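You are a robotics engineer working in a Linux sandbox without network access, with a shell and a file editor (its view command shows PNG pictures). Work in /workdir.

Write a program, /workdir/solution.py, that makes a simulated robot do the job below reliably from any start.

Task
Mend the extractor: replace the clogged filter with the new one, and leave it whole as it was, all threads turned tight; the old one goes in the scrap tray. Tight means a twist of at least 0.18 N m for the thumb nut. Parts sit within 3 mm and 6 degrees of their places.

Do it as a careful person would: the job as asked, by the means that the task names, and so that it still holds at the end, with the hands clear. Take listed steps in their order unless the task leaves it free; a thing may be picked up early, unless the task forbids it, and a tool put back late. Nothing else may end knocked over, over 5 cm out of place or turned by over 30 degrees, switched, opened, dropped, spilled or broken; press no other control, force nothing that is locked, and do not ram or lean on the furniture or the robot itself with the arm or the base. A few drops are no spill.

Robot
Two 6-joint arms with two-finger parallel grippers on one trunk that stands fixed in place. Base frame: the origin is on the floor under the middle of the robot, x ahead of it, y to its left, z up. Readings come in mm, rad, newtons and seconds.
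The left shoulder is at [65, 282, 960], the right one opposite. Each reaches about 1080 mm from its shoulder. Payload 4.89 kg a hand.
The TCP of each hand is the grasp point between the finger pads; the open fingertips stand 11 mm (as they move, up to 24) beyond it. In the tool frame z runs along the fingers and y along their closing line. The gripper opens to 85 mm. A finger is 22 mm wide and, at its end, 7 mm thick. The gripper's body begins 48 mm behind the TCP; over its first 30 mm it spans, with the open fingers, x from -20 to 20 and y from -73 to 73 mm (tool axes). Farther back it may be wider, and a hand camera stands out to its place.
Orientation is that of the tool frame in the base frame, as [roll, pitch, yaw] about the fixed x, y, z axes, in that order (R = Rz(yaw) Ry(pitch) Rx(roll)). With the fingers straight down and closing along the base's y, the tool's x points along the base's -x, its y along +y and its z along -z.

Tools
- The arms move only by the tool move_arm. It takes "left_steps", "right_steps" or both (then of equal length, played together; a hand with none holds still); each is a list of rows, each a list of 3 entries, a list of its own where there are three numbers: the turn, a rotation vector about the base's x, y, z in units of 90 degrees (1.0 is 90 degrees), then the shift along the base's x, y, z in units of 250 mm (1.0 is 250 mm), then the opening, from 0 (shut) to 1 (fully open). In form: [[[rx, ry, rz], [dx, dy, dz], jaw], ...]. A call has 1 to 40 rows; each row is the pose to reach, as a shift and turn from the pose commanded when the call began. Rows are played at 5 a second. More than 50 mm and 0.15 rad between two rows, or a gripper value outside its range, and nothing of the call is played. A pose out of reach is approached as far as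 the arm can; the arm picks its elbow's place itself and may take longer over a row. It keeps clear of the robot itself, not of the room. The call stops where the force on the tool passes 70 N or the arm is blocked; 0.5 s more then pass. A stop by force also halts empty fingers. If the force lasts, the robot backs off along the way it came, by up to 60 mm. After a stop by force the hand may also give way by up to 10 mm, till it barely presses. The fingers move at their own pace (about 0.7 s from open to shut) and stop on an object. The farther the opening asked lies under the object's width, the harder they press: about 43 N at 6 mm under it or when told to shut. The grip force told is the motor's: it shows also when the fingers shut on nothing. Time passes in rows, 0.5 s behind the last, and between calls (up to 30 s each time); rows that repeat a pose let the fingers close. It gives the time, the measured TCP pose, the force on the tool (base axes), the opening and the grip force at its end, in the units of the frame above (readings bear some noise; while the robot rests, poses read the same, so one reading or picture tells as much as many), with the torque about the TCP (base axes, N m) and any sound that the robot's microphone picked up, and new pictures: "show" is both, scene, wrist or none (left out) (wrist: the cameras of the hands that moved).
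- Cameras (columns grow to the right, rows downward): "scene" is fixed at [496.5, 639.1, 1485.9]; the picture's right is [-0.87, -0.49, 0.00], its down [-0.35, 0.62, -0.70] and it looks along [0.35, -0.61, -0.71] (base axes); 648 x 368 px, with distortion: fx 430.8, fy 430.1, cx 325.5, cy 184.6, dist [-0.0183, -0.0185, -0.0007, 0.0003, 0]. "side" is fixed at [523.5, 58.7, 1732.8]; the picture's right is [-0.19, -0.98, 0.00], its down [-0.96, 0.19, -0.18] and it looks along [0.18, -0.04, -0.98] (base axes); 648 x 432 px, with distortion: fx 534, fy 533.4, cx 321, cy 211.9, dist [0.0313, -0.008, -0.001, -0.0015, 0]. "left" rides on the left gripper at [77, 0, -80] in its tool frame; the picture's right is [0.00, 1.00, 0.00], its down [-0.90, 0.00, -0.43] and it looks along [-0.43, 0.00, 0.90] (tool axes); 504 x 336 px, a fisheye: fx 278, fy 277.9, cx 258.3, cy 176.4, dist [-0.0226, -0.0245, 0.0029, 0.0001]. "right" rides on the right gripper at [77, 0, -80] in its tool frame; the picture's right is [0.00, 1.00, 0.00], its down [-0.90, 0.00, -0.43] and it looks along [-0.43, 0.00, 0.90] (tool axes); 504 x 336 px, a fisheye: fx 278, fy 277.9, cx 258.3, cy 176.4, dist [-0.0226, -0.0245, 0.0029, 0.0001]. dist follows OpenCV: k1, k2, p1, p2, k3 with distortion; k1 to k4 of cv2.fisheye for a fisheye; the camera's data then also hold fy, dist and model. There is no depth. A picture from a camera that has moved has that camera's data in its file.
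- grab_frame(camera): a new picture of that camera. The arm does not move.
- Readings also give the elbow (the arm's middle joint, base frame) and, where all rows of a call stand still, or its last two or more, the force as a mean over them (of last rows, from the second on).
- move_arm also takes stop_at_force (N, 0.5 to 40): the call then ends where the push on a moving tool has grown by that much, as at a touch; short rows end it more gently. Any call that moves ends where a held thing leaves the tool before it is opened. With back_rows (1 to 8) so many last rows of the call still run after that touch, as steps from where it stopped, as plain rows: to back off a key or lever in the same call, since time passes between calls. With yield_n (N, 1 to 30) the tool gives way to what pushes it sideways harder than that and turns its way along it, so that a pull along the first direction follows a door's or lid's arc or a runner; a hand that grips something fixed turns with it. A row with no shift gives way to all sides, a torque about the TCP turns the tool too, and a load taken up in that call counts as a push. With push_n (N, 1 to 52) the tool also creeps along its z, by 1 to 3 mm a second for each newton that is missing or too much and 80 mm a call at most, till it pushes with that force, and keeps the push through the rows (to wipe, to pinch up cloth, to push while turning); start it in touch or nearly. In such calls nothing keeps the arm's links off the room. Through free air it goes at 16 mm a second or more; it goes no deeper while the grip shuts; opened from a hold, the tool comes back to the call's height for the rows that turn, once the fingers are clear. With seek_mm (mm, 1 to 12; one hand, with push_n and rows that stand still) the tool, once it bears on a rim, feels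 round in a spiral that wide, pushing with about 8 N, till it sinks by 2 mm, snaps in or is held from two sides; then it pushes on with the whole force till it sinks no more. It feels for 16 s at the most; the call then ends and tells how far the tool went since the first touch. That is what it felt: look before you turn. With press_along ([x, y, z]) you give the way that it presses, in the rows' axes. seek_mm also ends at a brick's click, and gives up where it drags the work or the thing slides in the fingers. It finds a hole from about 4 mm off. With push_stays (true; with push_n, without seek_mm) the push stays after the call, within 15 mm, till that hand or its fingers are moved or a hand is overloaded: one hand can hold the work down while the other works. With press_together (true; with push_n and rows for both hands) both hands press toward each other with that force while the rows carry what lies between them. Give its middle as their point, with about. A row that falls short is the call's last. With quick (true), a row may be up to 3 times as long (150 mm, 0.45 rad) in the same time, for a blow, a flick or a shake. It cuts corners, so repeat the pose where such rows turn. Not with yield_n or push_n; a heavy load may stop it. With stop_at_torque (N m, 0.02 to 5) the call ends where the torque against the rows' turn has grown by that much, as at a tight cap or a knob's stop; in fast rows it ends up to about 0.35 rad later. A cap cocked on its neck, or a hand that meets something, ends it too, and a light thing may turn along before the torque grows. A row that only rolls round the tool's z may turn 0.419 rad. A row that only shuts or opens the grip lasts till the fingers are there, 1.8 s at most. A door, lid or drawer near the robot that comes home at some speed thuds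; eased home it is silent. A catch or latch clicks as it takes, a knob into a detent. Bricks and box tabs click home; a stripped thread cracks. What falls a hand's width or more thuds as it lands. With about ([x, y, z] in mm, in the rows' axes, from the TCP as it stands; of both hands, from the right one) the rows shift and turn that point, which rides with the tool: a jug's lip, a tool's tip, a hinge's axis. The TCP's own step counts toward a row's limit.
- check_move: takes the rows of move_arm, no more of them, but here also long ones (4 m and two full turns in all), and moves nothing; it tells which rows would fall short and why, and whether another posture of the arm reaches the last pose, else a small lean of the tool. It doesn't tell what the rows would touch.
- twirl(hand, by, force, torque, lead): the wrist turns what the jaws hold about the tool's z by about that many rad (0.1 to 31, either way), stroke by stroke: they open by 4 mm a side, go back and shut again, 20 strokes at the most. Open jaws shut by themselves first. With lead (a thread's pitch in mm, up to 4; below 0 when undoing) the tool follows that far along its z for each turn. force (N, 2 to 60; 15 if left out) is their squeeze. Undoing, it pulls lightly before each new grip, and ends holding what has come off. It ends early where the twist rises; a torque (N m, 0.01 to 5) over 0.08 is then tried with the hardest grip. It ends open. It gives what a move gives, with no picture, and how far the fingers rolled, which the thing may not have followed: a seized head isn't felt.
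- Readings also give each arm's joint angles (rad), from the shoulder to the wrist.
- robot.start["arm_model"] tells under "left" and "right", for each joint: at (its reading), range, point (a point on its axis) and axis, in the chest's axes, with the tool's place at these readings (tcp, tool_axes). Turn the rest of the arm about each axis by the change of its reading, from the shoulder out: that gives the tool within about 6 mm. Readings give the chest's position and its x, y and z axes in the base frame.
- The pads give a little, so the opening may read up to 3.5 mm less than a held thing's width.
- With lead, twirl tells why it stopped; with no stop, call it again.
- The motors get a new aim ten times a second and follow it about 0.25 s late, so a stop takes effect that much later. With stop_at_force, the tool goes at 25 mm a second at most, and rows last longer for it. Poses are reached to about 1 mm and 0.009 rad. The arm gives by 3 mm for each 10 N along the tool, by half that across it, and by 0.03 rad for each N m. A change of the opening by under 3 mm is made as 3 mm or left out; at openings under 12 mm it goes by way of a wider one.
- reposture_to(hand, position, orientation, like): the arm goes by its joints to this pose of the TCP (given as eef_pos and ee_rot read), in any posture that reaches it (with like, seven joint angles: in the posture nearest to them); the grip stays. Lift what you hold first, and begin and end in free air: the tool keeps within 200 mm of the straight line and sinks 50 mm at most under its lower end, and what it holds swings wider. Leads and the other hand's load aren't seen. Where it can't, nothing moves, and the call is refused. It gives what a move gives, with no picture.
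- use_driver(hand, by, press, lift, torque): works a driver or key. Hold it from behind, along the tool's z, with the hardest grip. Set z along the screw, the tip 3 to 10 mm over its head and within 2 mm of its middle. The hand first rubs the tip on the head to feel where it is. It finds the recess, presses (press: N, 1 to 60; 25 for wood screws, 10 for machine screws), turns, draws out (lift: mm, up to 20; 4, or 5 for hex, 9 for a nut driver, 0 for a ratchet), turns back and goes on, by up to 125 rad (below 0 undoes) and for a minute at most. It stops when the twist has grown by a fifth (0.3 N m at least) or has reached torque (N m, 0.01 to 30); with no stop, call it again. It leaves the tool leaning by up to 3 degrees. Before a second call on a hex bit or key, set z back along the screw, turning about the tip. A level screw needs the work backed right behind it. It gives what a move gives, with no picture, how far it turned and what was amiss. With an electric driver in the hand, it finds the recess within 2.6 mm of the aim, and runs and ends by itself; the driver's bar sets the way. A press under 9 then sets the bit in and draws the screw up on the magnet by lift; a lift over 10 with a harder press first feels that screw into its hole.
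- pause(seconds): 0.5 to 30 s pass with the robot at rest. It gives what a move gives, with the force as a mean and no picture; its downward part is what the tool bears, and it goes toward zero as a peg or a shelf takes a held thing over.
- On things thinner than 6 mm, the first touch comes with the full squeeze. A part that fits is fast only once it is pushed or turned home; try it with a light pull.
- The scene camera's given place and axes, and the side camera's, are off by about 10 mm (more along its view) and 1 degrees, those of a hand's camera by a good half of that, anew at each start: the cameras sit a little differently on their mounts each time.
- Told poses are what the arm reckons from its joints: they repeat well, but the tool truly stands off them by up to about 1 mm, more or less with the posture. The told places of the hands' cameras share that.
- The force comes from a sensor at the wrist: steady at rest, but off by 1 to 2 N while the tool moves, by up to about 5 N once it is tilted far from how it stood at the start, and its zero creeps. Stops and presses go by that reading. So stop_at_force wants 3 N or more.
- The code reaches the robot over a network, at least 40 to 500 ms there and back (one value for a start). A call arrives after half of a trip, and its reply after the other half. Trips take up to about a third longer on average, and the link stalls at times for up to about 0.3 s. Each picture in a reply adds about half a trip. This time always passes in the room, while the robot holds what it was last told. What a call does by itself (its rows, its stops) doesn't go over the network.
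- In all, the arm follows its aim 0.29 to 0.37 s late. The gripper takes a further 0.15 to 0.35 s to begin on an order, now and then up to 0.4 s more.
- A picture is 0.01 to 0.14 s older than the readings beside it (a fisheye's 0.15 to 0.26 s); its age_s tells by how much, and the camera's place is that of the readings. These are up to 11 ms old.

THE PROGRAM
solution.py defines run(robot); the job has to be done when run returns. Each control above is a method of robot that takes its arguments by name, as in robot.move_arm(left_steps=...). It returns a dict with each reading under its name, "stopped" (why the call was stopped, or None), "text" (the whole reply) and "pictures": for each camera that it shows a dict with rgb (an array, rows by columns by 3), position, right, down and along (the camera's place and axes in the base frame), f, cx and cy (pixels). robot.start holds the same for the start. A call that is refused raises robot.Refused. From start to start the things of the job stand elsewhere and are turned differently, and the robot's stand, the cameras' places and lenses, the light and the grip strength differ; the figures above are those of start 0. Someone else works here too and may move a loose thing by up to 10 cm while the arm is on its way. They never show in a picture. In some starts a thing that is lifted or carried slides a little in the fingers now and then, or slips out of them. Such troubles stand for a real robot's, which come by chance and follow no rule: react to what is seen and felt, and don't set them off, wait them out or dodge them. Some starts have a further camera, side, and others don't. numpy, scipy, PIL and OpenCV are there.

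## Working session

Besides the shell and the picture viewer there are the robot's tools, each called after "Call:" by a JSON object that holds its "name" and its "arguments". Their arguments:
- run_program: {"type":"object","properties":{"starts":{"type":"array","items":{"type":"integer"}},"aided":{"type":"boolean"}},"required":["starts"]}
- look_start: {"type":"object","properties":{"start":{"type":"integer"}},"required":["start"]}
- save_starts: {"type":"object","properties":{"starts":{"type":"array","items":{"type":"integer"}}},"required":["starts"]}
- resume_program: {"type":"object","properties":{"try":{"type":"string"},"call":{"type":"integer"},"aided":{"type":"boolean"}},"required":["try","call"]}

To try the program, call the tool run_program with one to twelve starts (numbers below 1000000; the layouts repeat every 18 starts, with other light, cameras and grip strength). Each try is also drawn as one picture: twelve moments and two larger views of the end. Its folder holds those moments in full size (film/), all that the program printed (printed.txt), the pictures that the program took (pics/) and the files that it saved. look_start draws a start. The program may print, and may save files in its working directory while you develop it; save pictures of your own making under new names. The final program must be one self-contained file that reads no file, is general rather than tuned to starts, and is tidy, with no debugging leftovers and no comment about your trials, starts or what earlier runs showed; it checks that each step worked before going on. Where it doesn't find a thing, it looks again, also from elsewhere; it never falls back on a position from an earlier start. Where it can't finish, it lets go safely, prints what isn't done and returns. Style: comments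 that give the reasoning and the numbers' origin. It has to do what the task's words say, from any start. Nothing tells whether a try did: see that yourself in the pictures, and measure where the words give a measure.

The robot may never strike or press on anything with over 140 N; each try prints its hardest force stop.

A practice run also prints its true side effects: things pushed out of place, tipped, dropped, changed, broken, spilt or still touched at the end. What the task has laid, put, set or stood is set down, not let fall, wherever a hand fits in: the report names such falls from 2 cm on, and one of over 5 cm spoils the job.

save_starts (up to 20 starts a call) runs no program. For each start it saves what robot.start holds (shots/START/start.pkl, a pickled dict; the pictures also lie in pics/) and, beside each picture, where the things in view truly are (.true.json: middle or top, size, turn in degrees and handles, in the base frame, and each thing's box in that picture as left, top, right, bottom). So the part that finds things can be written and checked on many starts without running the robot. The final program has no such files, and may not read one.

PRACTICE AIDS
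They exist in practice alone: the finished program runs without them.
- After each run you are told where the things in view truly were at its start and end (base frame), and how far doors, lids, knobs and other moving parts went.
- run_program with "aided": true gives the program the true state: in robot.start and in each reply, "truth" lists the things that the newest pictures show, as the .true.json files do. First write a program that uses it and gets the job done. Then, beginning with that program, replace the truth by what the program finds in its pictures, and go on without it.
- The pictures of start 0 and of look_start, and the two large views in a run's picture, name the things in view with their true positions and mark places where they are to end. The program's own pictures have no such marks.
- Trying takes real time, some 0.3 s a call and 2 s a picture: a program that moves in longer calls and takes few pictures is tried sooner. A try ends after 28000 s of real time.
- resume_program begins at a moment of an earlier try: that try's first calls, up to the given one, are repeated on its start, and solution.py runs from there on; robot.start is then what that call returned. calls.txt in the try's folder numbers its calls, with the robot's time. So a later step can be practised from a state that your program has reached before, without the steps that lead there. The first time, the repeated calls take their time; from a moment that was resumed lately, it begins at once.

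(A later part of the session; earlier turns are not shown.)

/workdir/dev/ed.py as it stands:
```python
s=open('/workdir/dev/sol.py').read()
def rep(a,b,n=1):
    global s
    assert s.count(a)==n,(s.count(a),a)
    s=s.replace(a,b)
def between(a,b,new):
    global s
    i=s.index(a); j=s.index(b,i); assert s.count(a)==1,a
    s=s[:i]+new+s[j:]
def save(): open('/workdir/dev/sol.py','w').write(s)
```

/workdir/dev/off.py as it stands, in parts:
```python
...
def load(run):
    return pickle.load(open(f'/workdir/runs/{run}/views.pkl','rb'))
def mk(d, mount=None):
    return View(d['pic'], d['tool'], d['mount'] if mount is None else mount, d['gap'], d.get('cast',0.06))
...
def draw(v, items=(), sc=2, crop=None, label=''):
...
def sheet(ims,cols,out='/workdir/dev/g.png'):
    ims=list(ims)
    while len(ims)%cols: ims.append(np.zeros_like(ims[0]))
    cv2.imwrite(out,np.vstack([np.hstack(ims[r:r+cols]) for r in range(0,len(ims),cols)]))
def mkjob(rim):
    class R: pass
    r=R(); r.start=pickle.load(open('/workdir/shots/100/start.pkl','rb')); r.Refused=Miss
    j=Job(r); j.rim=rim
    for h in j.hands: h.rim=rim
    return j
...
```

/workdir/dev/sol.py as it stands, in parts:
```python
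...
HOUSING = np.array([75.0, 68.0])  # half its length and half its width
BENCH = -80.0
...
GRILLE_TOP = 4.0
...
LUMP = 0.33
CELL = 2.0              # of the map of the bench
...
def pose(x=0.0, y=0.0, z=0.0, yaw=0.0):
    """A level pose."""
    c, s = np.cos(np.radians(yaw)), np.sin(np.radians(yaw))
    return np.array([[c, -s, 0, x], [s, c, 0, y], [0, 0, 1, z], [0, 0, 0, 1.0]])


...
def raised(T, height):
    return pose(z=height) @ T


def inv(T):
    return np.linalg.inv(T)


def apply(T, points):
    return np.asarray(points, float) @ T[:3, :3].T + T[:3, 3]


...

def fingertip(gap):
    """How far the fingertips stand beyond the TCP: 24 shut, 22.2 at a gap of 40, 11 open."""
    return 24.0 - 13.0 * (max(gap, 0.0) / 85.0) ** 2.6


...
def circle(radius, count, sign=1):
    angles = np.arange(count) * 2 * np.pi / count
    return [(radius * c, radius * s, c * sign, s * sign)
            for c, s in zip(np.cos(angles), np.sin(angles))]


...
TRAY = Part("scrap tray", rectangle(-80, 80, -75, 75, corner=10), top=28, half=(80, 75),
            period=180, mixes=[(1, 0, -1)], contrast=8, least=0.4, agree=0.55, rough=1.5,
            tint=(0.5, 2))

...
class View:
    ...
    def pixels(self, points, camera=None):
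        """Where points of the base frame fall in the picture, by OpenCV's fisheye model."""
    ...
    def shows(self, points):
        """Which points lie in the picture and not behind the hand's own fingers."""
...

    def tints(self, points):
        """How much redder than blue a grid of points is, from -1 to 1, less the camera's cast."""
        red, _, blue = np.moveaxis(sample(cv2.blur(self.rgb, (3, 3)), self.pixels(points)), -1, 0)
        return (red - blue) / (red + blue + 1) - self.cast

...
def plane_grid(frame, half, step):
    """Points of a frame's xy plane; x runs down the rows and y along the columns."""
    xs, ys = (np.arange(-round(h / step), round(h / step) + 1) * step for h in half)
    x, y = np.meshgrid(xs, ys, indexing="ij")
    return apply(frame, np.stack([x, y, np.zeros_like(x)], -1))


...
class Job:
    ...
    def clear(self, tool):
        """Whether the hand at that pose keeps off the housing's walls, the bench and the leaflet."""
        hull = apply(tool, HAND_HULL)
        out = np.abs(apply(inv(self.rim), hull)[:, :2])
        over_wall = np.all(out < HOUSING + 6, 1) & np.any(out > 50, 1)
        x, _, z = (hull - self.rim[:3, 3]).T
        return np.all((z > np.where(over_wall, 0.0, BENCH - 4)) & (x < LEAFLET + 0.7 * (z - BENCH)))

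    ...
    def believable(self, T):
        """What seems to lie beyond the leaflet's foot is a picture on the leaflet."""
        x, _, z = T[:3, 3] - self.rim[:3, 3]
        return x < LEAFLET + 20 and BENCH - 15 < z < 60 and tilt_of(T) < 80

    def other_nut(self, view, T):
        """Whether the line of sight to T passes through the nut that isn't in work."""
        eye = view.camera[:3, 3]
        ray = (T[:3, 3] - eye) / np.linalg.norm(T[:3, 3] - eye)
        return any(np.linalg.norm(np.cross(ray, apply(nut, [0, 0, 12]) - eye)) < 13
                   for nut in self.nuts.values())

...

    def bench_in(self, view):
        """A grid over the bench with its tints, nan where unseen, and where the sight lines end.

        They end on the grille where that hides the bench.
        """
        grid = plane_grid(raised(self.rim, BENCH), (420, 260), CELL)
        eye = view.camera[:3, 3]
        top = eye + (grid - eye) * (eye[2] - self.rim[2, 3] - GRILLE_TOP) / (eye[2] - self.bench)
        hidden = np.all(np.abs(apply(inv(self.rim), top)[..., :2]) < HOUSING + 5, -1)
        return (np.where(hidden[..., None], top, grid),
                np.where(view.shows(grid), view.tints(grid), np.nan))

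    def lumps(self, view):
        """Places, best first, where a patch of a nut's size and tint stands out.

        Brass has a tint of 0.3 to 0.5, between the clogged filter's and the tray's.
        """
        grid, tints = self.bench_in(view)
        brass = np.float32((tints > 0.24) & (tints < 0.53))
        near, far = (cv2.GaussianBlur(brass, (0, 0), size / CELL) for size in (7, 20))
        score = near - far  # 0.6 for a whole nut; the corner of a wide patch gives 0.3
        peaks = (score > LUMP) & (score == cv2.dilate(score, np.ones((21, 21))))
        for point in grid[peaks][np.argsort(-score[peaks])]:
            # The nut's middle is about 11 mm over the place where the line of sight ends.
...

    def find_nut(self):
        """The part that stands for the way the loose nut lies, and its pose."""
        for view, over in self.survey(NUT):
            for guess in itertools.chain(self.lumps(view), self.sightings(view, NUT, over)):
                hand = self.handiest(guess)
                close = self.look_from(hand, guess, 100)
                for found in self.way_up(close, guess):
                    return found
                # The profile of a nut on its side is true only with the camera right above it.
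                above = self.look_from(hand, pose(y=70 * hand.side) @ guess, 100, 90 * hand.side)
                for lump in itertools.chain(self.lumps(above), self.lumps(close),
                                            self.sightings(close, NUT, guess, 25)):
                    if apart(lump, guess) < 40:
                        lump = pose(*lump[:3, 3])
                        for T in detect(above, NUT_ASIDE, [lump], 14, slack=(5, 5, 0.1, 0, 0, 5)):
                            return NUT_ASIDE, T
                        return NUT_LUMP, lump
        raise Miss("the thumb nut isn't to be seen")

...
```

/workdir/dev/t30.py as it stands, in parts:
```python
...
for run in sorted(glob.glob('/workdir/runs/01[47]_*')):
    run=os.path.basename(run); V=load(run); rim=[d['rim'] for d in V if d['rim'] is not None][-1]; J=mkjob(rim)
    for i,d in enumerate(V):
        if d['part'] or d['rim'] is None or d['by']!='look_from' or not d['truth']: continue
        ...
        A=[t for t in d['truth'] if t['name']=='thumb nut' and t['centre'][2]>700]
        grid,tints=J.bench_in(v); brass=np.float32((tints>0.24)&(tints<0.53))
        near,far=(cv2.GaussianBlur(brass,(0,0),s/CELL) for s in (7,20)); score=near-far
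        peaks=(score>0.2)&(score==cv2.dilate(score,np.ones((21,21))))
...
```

```bash
cd /workdir/dev && cat > t31.py <<'EOF'
from off import *
ims=[]
for run,i,off in (('014_start20',266,(61,-212)),('014_start20',304,(8,-234)),('014_start11',110,(14,-245)),('014_start26',83,(14,-219)),('014_start19',277,(0,-242)),('014_start25',108,(67,-162)),('017_start12',116,(-16,-167)),('014_start25',145,(-19,-160)),('014_start9',126,(30,-200))):
    V=load(run); v=mk(V[i]); p=v.pixels(V[i]['rim'][:3,3]+[*off,-69]).astype(int)
    x0=np.clip(p[0]-75,0,354); y0=np.clip(p[1]-60,0,216)
    a=draw(v,sc=2,crop=(x0,y0,x0+150,y0+120),label=f'{run[9:]} {i}'); cv2.circle(a,tuple(2*(p-[x0,y0])),4,(255,0,255),1)
    r,g,b=np.moveaxis(cv2.blur(v.rgb,(3,3)),-1,0); T=((r-b)/(r+b+1)-v.cast)[y0:y0+120,x0:x0+150]
    q=np.digitize(T,[0.0,0.1,0.24,0.3,0.53,0.6,0.7]); col=np.array([(60,0,0),(90,90,90),(255,120,0),(255,255,0),(0,200,0),(0,255,255),(0,120,255),(0,0,255)],np.uint8)
    ims.append(np.hstack([a,cv2.resize(col[q],None,fx=2,fy=2,interpolation=cv2.INTER_NEAREST)]))
sheet(ims,3)
EOF
python3 t31.py
```

```text
(no output)
```

View /workdir/dev/g.png

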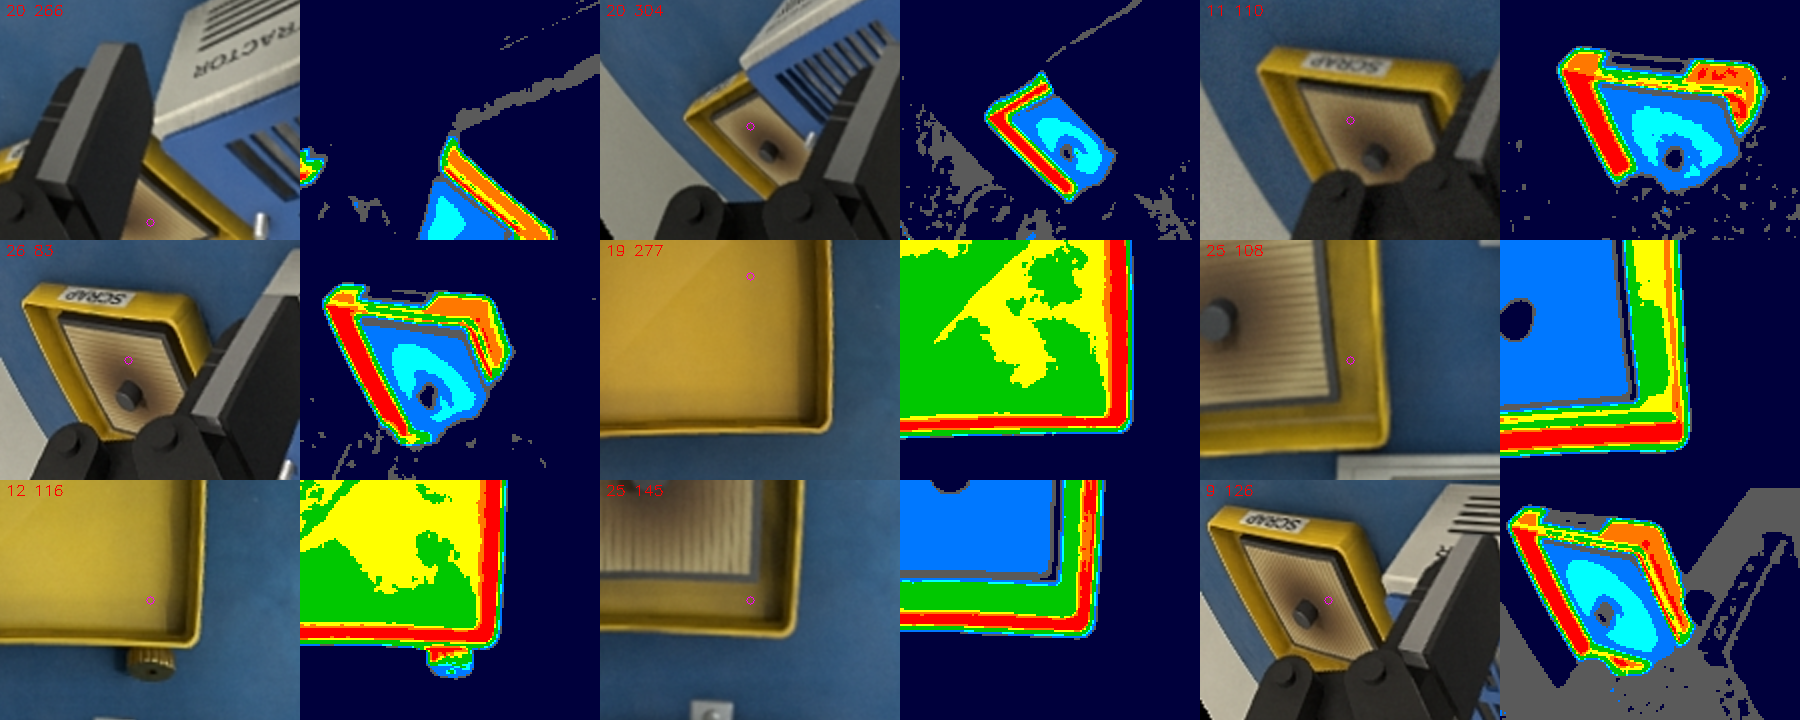

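```bash
cd /workdir/dev && python3 - <<'EOF'
from ed import *
rep('''def fingertip(gap):''','''def within(T, half, points):
    """Which points lie over or under the rectangle of that half size around a pose."""
    return np.all(np.abs(apply(inv(T), points)[..., :2]) < half, -1)


def fingertip(gap):''')
rep('''    def tints(self, points):''','''    def crossing(self, points, z):
        """Where the lines of sight to the points cross a height."""
        eye = self.camera[:3, 3]
        return eye + (points - eye) * (eye[2] - z) / (eye[2] - points[..., 2:])

    def tints(self, points):''')
between("    def bench_in(self, view):","    def find_nut(self):",'''    def bench_in(self, view):
        """A grid over the bench, or the grille where that hides it, and its tints if shown."""
        grid = plane_grid(raised(self.rim, BENCH), (420, 260), CELL)
        top = view.crossing(grid, self.rim[2, 3] + GRILLE_TOP)
        return (np.where(within(self.rim, HOUSING + 5, top)[..., None], top, grid),
                np.where(view.shows(grid), view.tints(grid), np.nan))

    def lumps(self, view):
        """Places, best first, where a patch of a nut's size and tint stands out."""
        grid, tints = self.bench_in(view)
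        brass = np.float32((tints > 0.2) & (tints < 0.6))
        for height in (0, 14, 28):  # the tray can look like brass
            brass[within(self.places[TRAY.name], np.add(TRAY.half, 2),
                         view.crossing(grid, self.bench + height))] = 0
        near, far = (cv2.GaussianBlur(brass, (0, 0), size / CELL) for size in (7, 20))
        score = near - far  # 0.6 for a nut that lies flat, 0.45 for one on its side
        peaks = (score > LUMP) & (score == cv2.dilate(score, np.ones((21, 21))))
        for point in grid[peaks][np.argsort(-score[peaks])]:
            T = pose(*view.crossing(point, point[2] + 11))  # about the height of its middle
            if self.believable(T) and not self.other_nut(view, T):
                yield raised(T, -11)

''')
rep('''        out = np.abs(apply(inv(self.rim), hull)[:, :2])
        over_wall = np.all(out < HOUSING + 6, 1) & np.any(out > 50, 1)
''','''        over_wall = within(self.rim, HOUSING + 6, hull) & ~within(self.rim, 50, hull)
''')
rep("            tint=(0.5, 2))","            tint=(0.35, 2))")
save()
s=open('t30.py').read()
s=s.replace("""brass=np.float32((tints>0.24)&(tints<0.53))
""","""brass=np.float32((tints>0.2)&(tints<0.6))
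        for h in (0,14,28): brass[within(tray,np.add(TRAY.half,2),v.crossing(grid,J.bench+h))]=0
""").replace("J=mkjob(rim)\n","J=mkjob(rim); tray=pose(rim[0,3]+35,rim[1,3]-225,740,90)\n")
open('t30.py','w').write(s)
EOF
time python3 t30.py
```

```text
('askew', np.False_) 22 err [2.93 3.97 4.85] score [0.   0.39 0.51 0.55]
('askew', np.True_) 10 err [1.9  3.39 4.12] score [0.49 0.52 0.54 0.58]
('over', np.False_) 67 err [1.3  1.97 2.21] score [0.57 0.58 0.59 0.61]
('over', np.True_) 7 err [0.81 1.72 1.88] score [0.58 0.59 0.6  0.6 ]
('side', np.False_) 113 err [2.97 5.35 7.78] score [0.3  0.35 0.46 0.5 ]
('side', np.True_) 45 err [3.62 4.41 5.78] score [0.59 0.59 0.61 0.63]
('up', np.False_) 118 err [1.24 2.5  3.47] score [0.59 0.6  0.6  0.61]
('up', np.True_) 30 err [2.18 7.1  9.05] score [0.45 0.46 0.47 0.54]
85 [np.int64(25), np.int64(7), np.int64(3), np.int64(2), np.int64(2)]
(np.float32(0.4661818), '017_start9', 27, array([-200.,   85.,  -69.]), 213)
(np.float32(0.43334198), '017_start12', 145, array([-248.,  154.,  -69.]), 201)
(np.float32(0.35079294), '017_start9', 27, array([-242.,  144.,  -69.]), 213)
(np.float32(0.31062388), '017_start9', 27, array([-22., -46.,  15.]), 213)
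(np.float32(0.302096), '014_start19', 309, array([  49., -340.,  -69.]), 237)
(np.float32(0.297545), '014_start19', 272, array([  -4., -339.,  -69.]), 238)
(np.float32(0.29559404), '014_start19', 329, array([   3., -340.,  -69.]), 234)
(np.float32(0.2497358), '017_start22', 38, array([14., 15., 15.]), 202)
(np.float32(0.23533218), '017_start31', 39, array([12., 12., 15.]), 210)
(np.float32(0.23513359), '014_start19', 253, array([  95., -329.,  -69.]), 309)
(np.float32(0.22962612), '017_start31', 38, array([-24.,  21.,  15.]), 209)
(np.float32(0.2283877), '017_start22', 68, array([-44., -51.,  15.]), 201)
(np.float32(0.22749656), '014_start17', 33, array([-26.,  48.,  15.]), 253)
(np.float32(0.22729382), '017_start31', 39, array([ 13., -15.,  15.]), 210)
(np.float32(0.22639424), '014_start19', 289, array([  37., -313.,  -69.]), 318)
(np.float32(0.22329436), '014_start19', 279, array([ -29., -313.,  -69.]), 318)
(np.float32(0.21948355), '017_start12', 55, array([15., 16., 15.]), 212)
(np.float32(0.21838881), '017_start22', 38, array([ 14., -13.,  15.]), 202)
(np.float32(0.21763353), '017_start31', 52, array([-244.,  114.,  -69.]), 210)
(np.float32(0.21631101), '014_start6', 87, array([-53.,  46.,  15.]), 220)
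(np.float32(0.21579969), '017_start31', 52, array([-244.,  136.,  -69.]), 210)
(np.float32(0.21261643), '014_start6', 21, array([-21., -34.,  15.]), 243)
(np.float32(0.20981777), '017_start22', 38, array([-25., -12.,  15.]), 202)
(np.float32(0.2067054), '014_start6', 82, array([  1., -44.,  15.]), 239)
(np.float32(0.20636511), '017_start16', 38, array([15., 27., 15.]), 216)
(np.float32(0.20505686), '017_start16', 26, array([-22.,  35.,  15.]), 215)
(np.float32(0.20486562), '014_start25', 37, array([ -31., -317.,  -69.]), 210)
(np.float32(0.20104024), '014_start9', 47, array([-52.,  49.,  15.]), 213)
(np.float32(0.20003247), '014_start20', 47, array([-43., -49.,  15.]), 244)
real	2m28.057s
user	2m22.345s
sys	0m4.263s
```

```bash
cd /workdir && wc -l dev/sol.py && sed -n 1,420p dev/sol.py
```

```text
1296 dev/sol.py
"""Replaces the clogged filter of a fume extractor.

The order is the leaflet's, backward and then forward: thumb nuts off, grille off, old
filter into the scrap tray, new filter in, grille on, thumb nuts on and tight.

The parts fit with about 1 mm to spare, while a hand camera may sit 10 mm off its told
place. So each hand first calibrates its camera on the extractor. From then on a part is
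measured just before it is gripped and again in the fingers just before it is put down,
is lowered by touch, and is looked at once more after the fingers have let go.

Lengths are in mm, angles in degrees unless said otherwise, and poses are 4x4 matrices.
"""
import contextlib
import itertools
from dataclasses import dataclass, replace

import cv2
import numpy as np
from scipy.optimize import least_squares
from scipy.spatial.transform import Rotation

# The extractor. Heights count from its rim, on which the grille lies. The figures are
# measured in rectified close-ups and by touch.
HOUSING = np.array([75.0, 68.0])  # half its length and half its width
BENCH = -80.0
WELL_FLOOR = -30.0
GRILLE_TOP = 4.0
THREAD_START = 9.7      # where a nut's underside rests on the stud before it is turned
STUD_TIP = 16.0
STUD = 65.5             # from the middle to either stud
NUT_HOLD = 25.5         # from the TCP to the underside of a nut in the fingers
PITCH = 1.0             # of the M6 thread
TRAY_FLOOR = 4.0        # over the bench
LEAFLET = 100.0         # its foot is at least so far beyond the extractor's middle; it leans away

USUAL_BENCH_Z = 740.0   # only the middle of the first search; the height is then measured
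CLEARANCE = 30.0        # whatever travels passes 6 mm over the grille's handle
LUMP = 0.33
CELL = 2.0              # of the map of the bench
CLOSE = 160.0           # from this height the picture holds any part whole, clear of the fingers
TIGHT = 0.3             # N m: the 0.18 asked for, with room for the sensor's 0.03 error
TOUCH = 5.0             # N: safely over the 2 N that the sensor is off in motion


class Miss(Exception):
    """An attempt went wrong; looking and trying again may mend it."""


# ------------------------------------------------------------------------------ poses

def pose(x=0.0, y=0.0, z=0.0, yaw=0.0):
    """A level pose."""
    c, s = np.cos(np.radians(yaw)), np.sin(np.radians(yaw))
    return np.array([[c, -s, 0, x], [s, c, 0, y], [0, 0, 1, z], [0, 0, 0, 1.0]])


def nudge(six):
    """The pose made of a shift and a rotation vector."""
    T = np.eye(4)
    T[:3, :3] = Rotation.from_rotvec(six[3:], degrees=True).as_matrix()
    T[:3, 3] = six[:3]
    return T


def difference(T, start):
    """The shift and the rotation vector, in base axes, that lead from start to T."""
    turn = Rotation.from_matrix(T[:3, :3] @ start[:3, :3].T).as_rotvec(degrees=True)
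    return T[:3, 3] - start[:3, 3], turn


def between(T, other, share):
    """The pose so far along the way from T to the other."""
    shift, turn = difference(other, T)
    moved = nudge([0, 0, 0, *(share * turn)]) @ T
    moved[:3, 3] = T[:3, 3] + share * shift
    return moved


def fingers_down(x, y, z, yaw=0.0, lean=0.0):
    """A tool pose; lean swings the fingertips away from the side that the camera is on."""
    return pose(x, y, z, yaw) @ nudge([0, 0, 0, 0, -lean, 0]) @ np.diag([-1.0, 1, -1, 1])


def raised(T, height):
    return pose(z=height) @ T


def inv(T):
    return np.linalg.inv(T)


def apply(T, points):
    return np.asarray(points, float) @ T[:3, :3].T + T[:3, 3]


def yaw_of(T):
    """Read off the y axis, which for a tool is the closing line and stays level."""
    return np.degrees(np.arctan2(-T[0, 1], T[1, 1]))


def tilt_of(T):
    return np.degrees(np.arccos(np.clip(T[2, 2], -1, 1)))


def wrap(angle, period):
    return (angle + period / 2) % period - period / 2


def apart(T, other):
    """The level distance between two poses."""
    return np.linalg.norm(T[:2, 3] - other[:2, 3])


def distance(T, other):
    return np.linalg.norm(T[:3, 3] - other[:3, 3])


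def within(T, half, points):
    """Which points lie over or under the rectangle of that half size around a pose."""
    return np.all(np.abs(apply(inv(T), points)[..., :2]) < half, -1)


def fingertip(gap):
    """How far the fingertips stand beyond the TCP: 24 shut, 22.2 at a gap of 40, 11 open."""
    return 24.0 - 13.0 * (max(gap, 0.0) / 85.0) ** 2.6


# ------------------------------------------------------------------------------ parts

def rectangle(x0, x1, y0, y1, sign=1, corner=3.0, step=2.5):
    """Edge points (x, y, nx, ny); the normals point outward, or inward for a sign of -1."""
    def along(a, b):
        return np.linspace(a + corner, b - corner, max(1, round((b - a - 2 * corner) / step) + 1))
    return ([(x, y, 0, n * sign) for x in along(x0, x1) for y, n in ((y0, -1), (y1, 1))]
            + [(x, y, n * sign, 0) for y in along(y0, y1) for x, n in ((x0, -1), (x1, 1))])


def circle(radius, count, sign=1):
    angles = np.arange(count) * 2 * np.pi / count
    return [(radius * c, radius * s, c * sign, s * sign)
            for c, s in zip(np.cos(angles), np.sin(angles))]


def grille_edges():
    """A 150 x 124 plate; nine 3 mm bars and a 10 mm cross bar divide its 100 mm window."""
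    bars = np.arange(-40.0, 41.0, 10.0)
    slots = zip([-50.0, *(bars + 1.5)], [*(bars - 1.5), 50.0])
    return (rectangle(-75, 75, -62, 62, corner=7, step=2)
            + [edge for x0, x1 in slots for y0, y1 in ((-50, -5), (5, 50))
               for edge in rectangle(x0, x1, y0, y1, -1, corner=2.5, step=5)])


def nut_profile():
    """The disc and the boss side by side, without the edge along which they meet."""
    edges = (rectangle(-5, 5, -13, 13, corner=1.5, step=1)
             + rectangle(5, 10, -6.5, 6.5, corner=1.5, step=1))
    return [edge for edge in edges if edge[0] != 5 or abs(edge[1]) > 8]


@dataclass(eq=False)
class Part:
    """A thing known by the edges of a flat face. Its origin is the middle of its underside."""

    name: str
    edges: list
    top: float             # the height of that face
    half: tuple            # half the length and width of the whole
    period: int            # the turn after which it looks the same; 0 if it is round
    mixes: list            # blends of red, green and blue, in one of which the face outshines
    contrast: float        # what borders it by so many grey levels a pixel
    least: float           # the lowest believable search score
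    agree: float           # the share of its edges that have to fit
    rough: float = 0.0     # how uneven they are
    wall: float = 0.0      # the depth of the side walls below the face, if of its colour
    tint: tuple = (-2, 2)  # the range of View.tints on the face
    width: float = 0.0     # of what is gripped,
    floor: float = 0.0     # the height of its foot
    height: float = 0.0    # and of its top
    give: float = 3.5      # how much less than that width the fingers may read
    grip_yaws: range = range(0, 360, 15)
    grip_leans: range = range(-30, 31, 5)  # beyond 30, the camera hangs as low as the fingertips

    def __post_init__(self):
        edges = np.array(self.edges, float)
        self.points = np.column_stack([edges[:, :2], np.full(len(edges), self.top)])
        self.normals = np.column_stack([edges[:, 2:], np.zeros(len(edges))])
        self.radius = np.hypot(edges[:, 0], edges[:, 1]).max()
        self.mixes = np.array(self.mixes, np.float32)
        x, y = self.half
        self.hull = np.array([*itertools.product((-x, x), (-y, y), (0, self.top)),
                              (0, 0, self.height)])

    def grips(self):
        """Tool poses in the part's frame, each with its lean."""
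        for lean, yaw in itertools.product(self.grip_leans, self.grip_yaws):
            # The lower corner of the 22 mm wide fingertips stays 1.5 mm over the floor. A
            # lean draws that corner back, so the tips go forward by a part of that.
            tips = self.floor + 1.5 + 11 * abs(np.sin(np.radians(lean)))
            grip = pose(yaw=yaw) @ fingers_down(0.1 * lean, 0, tips, 0, lean)
            yield lean, grip @ pose(z=-fingertip(0))

    def alike(self, T):
        """The poses at which the part looks as it does at T."""
        return [T @ pose(yaw=turn) for turn in range(0, 360, self.period or 30)]

    def turns(self, spread=180.0):
        """Turns to try, 3 degrees apart: the worst misfit is then 2 mm at the part's rim."""
        spread = min(spread, self.period / 2)
        return np.arange(-spread, spread + 0.1, 3.0)


# Blue less green sets the grille off even from the blue bench. Seen at a slant, its handle
# and the nuts hide up to a quarter of its edges. The handle is a flat bar along x.
GRILLE = Part("grille", grille_edges(), top=GRILLE_TOP, half=(75, 62), period=180,
              mixes=[(0, -1, 1)], contrast=2, least=0.3, agree=0.65, wall=GRILLE_TOP,
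              width=8, floor=GRILLE_TOP, height=24, grip_yaws=range(0, 360, 180))

# A filter is known by the 100 mm medium in its dark frame: white (tint 0) if new, brown
# (0.2) if clogged. In the well, the wall hides or shades one of its four edges.
NEW_FILTER = Part("new filter", rectangle(-50, 50, -50, 50), top=12, half=(55, 55), period=90,
                  mixes=[(0.5, 0.5, 0)], contrast=4, least=0.45, agree=0.7, tint=(-0.15, 0.09),
                  width=18, floor=12, height=27)
OLD_FILTER = replace(NEW_FILTER, name="clogged filter", tint=(0.09, 0.5))

TRAY = Part("scrap tray", rectangle(-80, 80, -75, 75, corner=10), top=28, half=(80, 75),
            period=180, mixes=[(1, 0, -1)], contrast=8, least=0.4, agree=0.55, rough=1.5,
            tint=(0.35, 2))

# A nut is a knurled disc, 26 by 10, on a boss, 13 by 5. Red less blue marks brass, and red
# alone brass that glares white.
NUT = Part("thumb nut", circle(12.7, 40) + circle(2.8, 12, -1), top=15, half=(13, 13), period=0,
           mixes=[(1, 0, -1), (1, 0, 0)], contrast=4, least=0.6, agree=0.7, rough=0.6,
           width=26, height=15)
# One that has fallen may lie boss up, or on its side with the boss toward x. ROLL takes
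# either a step toward upright, and it settles by the last 10 degrees itself. For that the
# tool swings from a lean of -55, where its body still clears the bench, to one of 25.
ROLL = pose(z=12) @ nudge([0, 0, 0, 0, 80, 0])
NUT_OVER = replace(NUT, edges=circle(12.7, 40), top=10, agree=0.8, tint=(0.15, 0.7),
                   grip_leans=range(-55, 31, 5))
NUT_ASIDE = replace(NUT_OVER, top=13, period=360, floor=3, height=26, grip_yaws=range(0, 360, 180),
                    edges=nut_profile(), least=0.45, agree=0.6)
# Or it lies anyhow, on or against something, and is gripped as a lump 10 to 28 mm thick.
NUT_LUMP = replace(NUT, floor=3, height=26, give=16)


# --------------------------------------------------------------------------- pictures

class View:
    """A hand camera's picture, with the tool's pose and opening when it was taken."""

    def __init__(self, picture, tool, mount, gap, cast):
        self.lens, self.tool, self.camera, self.gap = picture, tool, tool @ mount, gap
        self.cast = cast
        self.rgb = picture["rgb"].astype(np.float32)
        # Blur acts on linear light and sharpening on grey levels; with an exponent between
        # the two, an edge's steepest point leans least toward either side.
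        self.linear = 255 * (self.rgb / 255) ** 1.4

    def pixels(self, points, camera=None):
        """Where points of the base frame fall in the picture, by OpenCV's fisheye model."""
        camera = self.camera if camera is None else camera
        x, y, z = np.moveaxis(apply(inv(camera), points), -1, 0)
        radius = np.hypot(x, y) + 1e-9
        angle = np.minimum(np.arctan2(radius, z), 1.5)
        scale = angle * np.polyval([*self.lens["dist"][::-1], 1.0], angle ** 2) / radius
        return np.stack([self.lens["f"] * x * scale + self.lens["cx"],
                         self.lens["fy"] * y * scale + self.lens["cy"]], -1)

    def shows(self, points):
        """Which points lie in the picture and not behind the hand's own fingers."""
        u, v = np.moveaxis(self.pixels(points), -1, 0)
        rows, columns = self.rgb.shape[:2]
        shown = (u > 3) & (u < columns - 4) & (v > 3) & (v < rows - 4)
        # The lens's image circle ends 55 degrees off its axis.
        shown &= np.hypot(u - self.lens["cx"], v - self.lens["cy"]) < 0.96 * self.lens["f"]
        eye = apply(inv(self.tool), self.camera[:3, 3])
        ray = apply(inv(self.tool), points) - eye
        for face in (12.0, 0.0, -12.0):  # slices through the 22 mm wide fingers
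            along = (face - eye[0]) / np.minimum(ray[..., 0], -1e-6)
            out = np.abs(eye[1] + along * ray[..., 1]) - self.gap / 2
            back = fingertip(self.gap) + 2 - (eye[2] + along * ray[..., 2])
            thickness = 10 + 0.3 * back + np.maximum(0, back - 35)  # the links spread out
            shown &= ~((along < 1) & (back > 0) & (out > -2) & (out < thickness))
        return shown

    def crossing(self, points, z):
        """Where the lines of sight to the points cross a height."""
        eye = self.camera[:3, 3]
        return eye + (points - eye) * (eye[2] - z) / (eye[2] - points[..., 2:])

    def tints(self, points):
        """How much redder than blue a grid of points is, from -1 to 1, less the camera's cast."""
        red, _, blue = np.moveaxis(sample(cv2.blur(self.rgb, (3, 3)), self.pixels(points)), -1, 0)
        return (red - blue) / (red + blue + 1) - self.cast

    def tint(self, points):
        return np.median(self.tints(points[self.shows(points)][None]))


def sample(image, pixels):
    pixels = pixels.astype(np.float32)
    return cv2.remap(image, pixels[..., 0], pixels[..., 1], cv2.INTER_CUBIC,
                     borderMode=cv2.BORDER_REPLICATE)


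def plane_grid(frame, half, step):
    """Points of a frame's xy plane; x runs down the rows and y along the columns."""
    xs, ys = (np.arange(-round(h / step), round(h / step) + 1) * step for h in half)
    x, y = np.meshgrid(xs, ys, indexing="ij")
    return apply(frame, np.stack([x, y, np.zeros_like(x)], -1))


def search(view, part, mix, frames, reach, turns, count=1):
    """The best separate matches for a part lying in the plane of any of the frames.

    The picture is flattened onto the plane of the part's face. A match's score is the share
    of the part's edges that meet a colour step of the right direction there, so neither
    the light's strength nor its colour matters.
    """
    step = 1.0 if reach < 40 or part.radius < 20 else 2.0  # mm a cell
    rim = int(part.radius / step) + 2
    half = (round(reach / step) + rim) * step
    image = view.rgb @ mix
    kernels = []
    for turn in turns:
        kernel = np.zeros((2 * rim + 1, 2 * rim + 1, 3), np.float32)
        cells = np.round(apply(pose(yaw=turn), part.points)[:, :2] / step).astype(int) + rim
        weights = apply(pose(z=1, yaw=turn), part.normals) / len(cells)
        np.add.at(kernel, tuple(cells.T), weights)
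        kernels.append((turn, kernel[..., :2].copy(), kernel[..., 2].copy()))
    matches = []
    for frame in frames:
        grid = plane_grid(frame @ pose(z=part.top), (half, half), step)
        shown = view.shows(grid).astype(np.float32)
        flat = cv2.GaussianBlur(sample(image, view.pixels(grid)), (0, 0), 1.0)
        slope = -np.stack(np.gradient(flat), -1)
        slope *= (shown / (np.linalg.norm(slope, axis=-1) + part.contrast / 2))[..., None]
        for turn, normals, presence in kernels:
            seen = cv2.matchTemplate(shown, presence, cv2.TM_CCORR)
            # The floor of 0.6 keeps a mostly hidden part from scoring well.
            scores = cv2.matchTemplate(slope, normals, cv2.TM_CCORR) / np.maximum(seen, 0.6)
            for _ in range(count):
                cell = np.unravel_index(scores.argmax(), scores.shape)
                x, y = (np.array(cell) - np.array(scores.shape) // 2) * step
                matches.append((scores[cell], frame @ pose(x, y, 0, turn)))
                cv2.circle(scores, (int(cell[1]), int(cell[0])), rim, -1.0, -1)
    best = []
    for score, T in sorted(matches, key=lambda match: -match[0]):
        if score > part.least and all(apart(T, other) > part.radius for other in best):
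            best.append(T)
    return best[:count]


def outlines(view, part, mix):
    """Rough poses at any tilt, from the corners of the picture's four-sided patches."""
    lens = view.lens
    matrix = np.array([[lens["f"], 0, lens["cx"]], [0, lens["fy"], lens["cy"]], [0, 0, 1]])
    x, y = np.abs(part.points[:, :2]).max(0)
    face = np.array([[x, y, 0], [x, -y, 0], [-x, -y, 0], [-x, y, 0]])
    image = cv2.GaussianBlur(view.rgb @ mix, (0, 0), 1.0)
    for threshold in np.linspace(image.max(), image.min(), 28)[2:-2]:
        for patch in cv2.findContours(np.uint8(image > threshold), cv2.RETR_LIST,
                                      cv2.CHAIN_APPROX_SIMPLE)[0]:
            if not 2000 < cv2.contourArea(patch) < 60000:  # pixels, from 350 to 150 mm away
                continue
            hull = cv2.convexHull(cv2.fisheye.undistortPoints(
                patch.astype(np.float32), matrix, np.array(lens["dist"])))
            if len(hull) < 5:
                continue
            corners = cv2.approxPolyN(hull, 4).reshape(4, 2).astype(float)
            for first in range(part.period // 90):
                _, turns, shifts, errors = cv2.solvePnPGeneric(
                    face, np.roll(corners, first, 0), np.eye(3), None, flags=cv2.SOLVEPNP_IPPE)
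                for turn, shift, error in zip(turns, shifts, errors):
                    if error * lens["f"] < 4:
                        T = view.camera @ nudge([*shift[:, 0], *np.degrees(turn[:, 0])])
                        yield T @ pose(z=-part.top)


class Edges:
    """The steepest colour steps within span mm of the edges of a part at pose T."""

    def __init__(self, view, part, mix, T, span):
        points, normals = apply(T, part.points), part.normals @ T[:3, :3].T
        # A side wall that faces the camera smears the step, so such edges are left out.
        sight = view.camera[:3, 3] - points
        smear = part.wall * np.sum(sight * normals, 1) / np.abs(sight @ T[:3, 2])
        use = (smear < 0.4) & view.shows(points + span * normals)
        use &= view.shows(points - span * normals)

        at = view.pixels(points)
        tangent = view.pixels(points + np.cross(T[:3, 2], normals)) - at
        tangent /= np.linalg.norm(tangent, axis=1, keepdims=True) + 1e-9
        across = tangent[:, ::-1] * [1, -1]
        per_mm = np.sum((view.pixels(points + normals) - at) * across, 1)
        across *= np.sign(per_mm)[:, None]
        limit = np.clip(span * np.abs(per_mm), 1.5, 10.0)

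        offsets = np.arange(-12.0, 12.1, 0.5)
        line = at[:, None] + offsets[:, None] * across[:, None]
        image = view.linear @ mix
        level = np.mean([sample(image, line + k * tangent[:, None]) for k in (-1, 0, 1)], 0)
        slope = (level[:, :-4] + level[:, 1:-3] - level[:, 3:-1] - level[:, 4:]) / 3
        offsets = offsets[2:-2]
        peak = np.where(np.abs(offsets) <= limit[:, None], slope, -np.inf).argmax(1)
        before, top, after = (slope[np.arange(len(at)), peak + k] for k in (-1, 0, 1))
        good = use & (top > part.contrast) & (top >= before) & (top >= after)
        # The vertex of the parabola through the three slopes around the peak.
        shift = offsets[peak] + 0.25 * (after - before) / np.maximum(2 * top - before - after, 1e-6)

        self.view, self.sought = view, max(use.sum(), 0.25 * len(use))
        self.points, self.found = part.points[good], (at + shift[:, None] * across)[good]
        self.across = (across / np.maximum(1, part.rough * np.abs(per_mm))[:, None])[good]

    def errors(self, T, camera=None):
        """How far, in pixels, the steps lie from the edges of the part at pose T."""
        return np.sum((self.view.pixels(apply(T, self.points), camera) - self.found)
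                      * self.across, 1)
```

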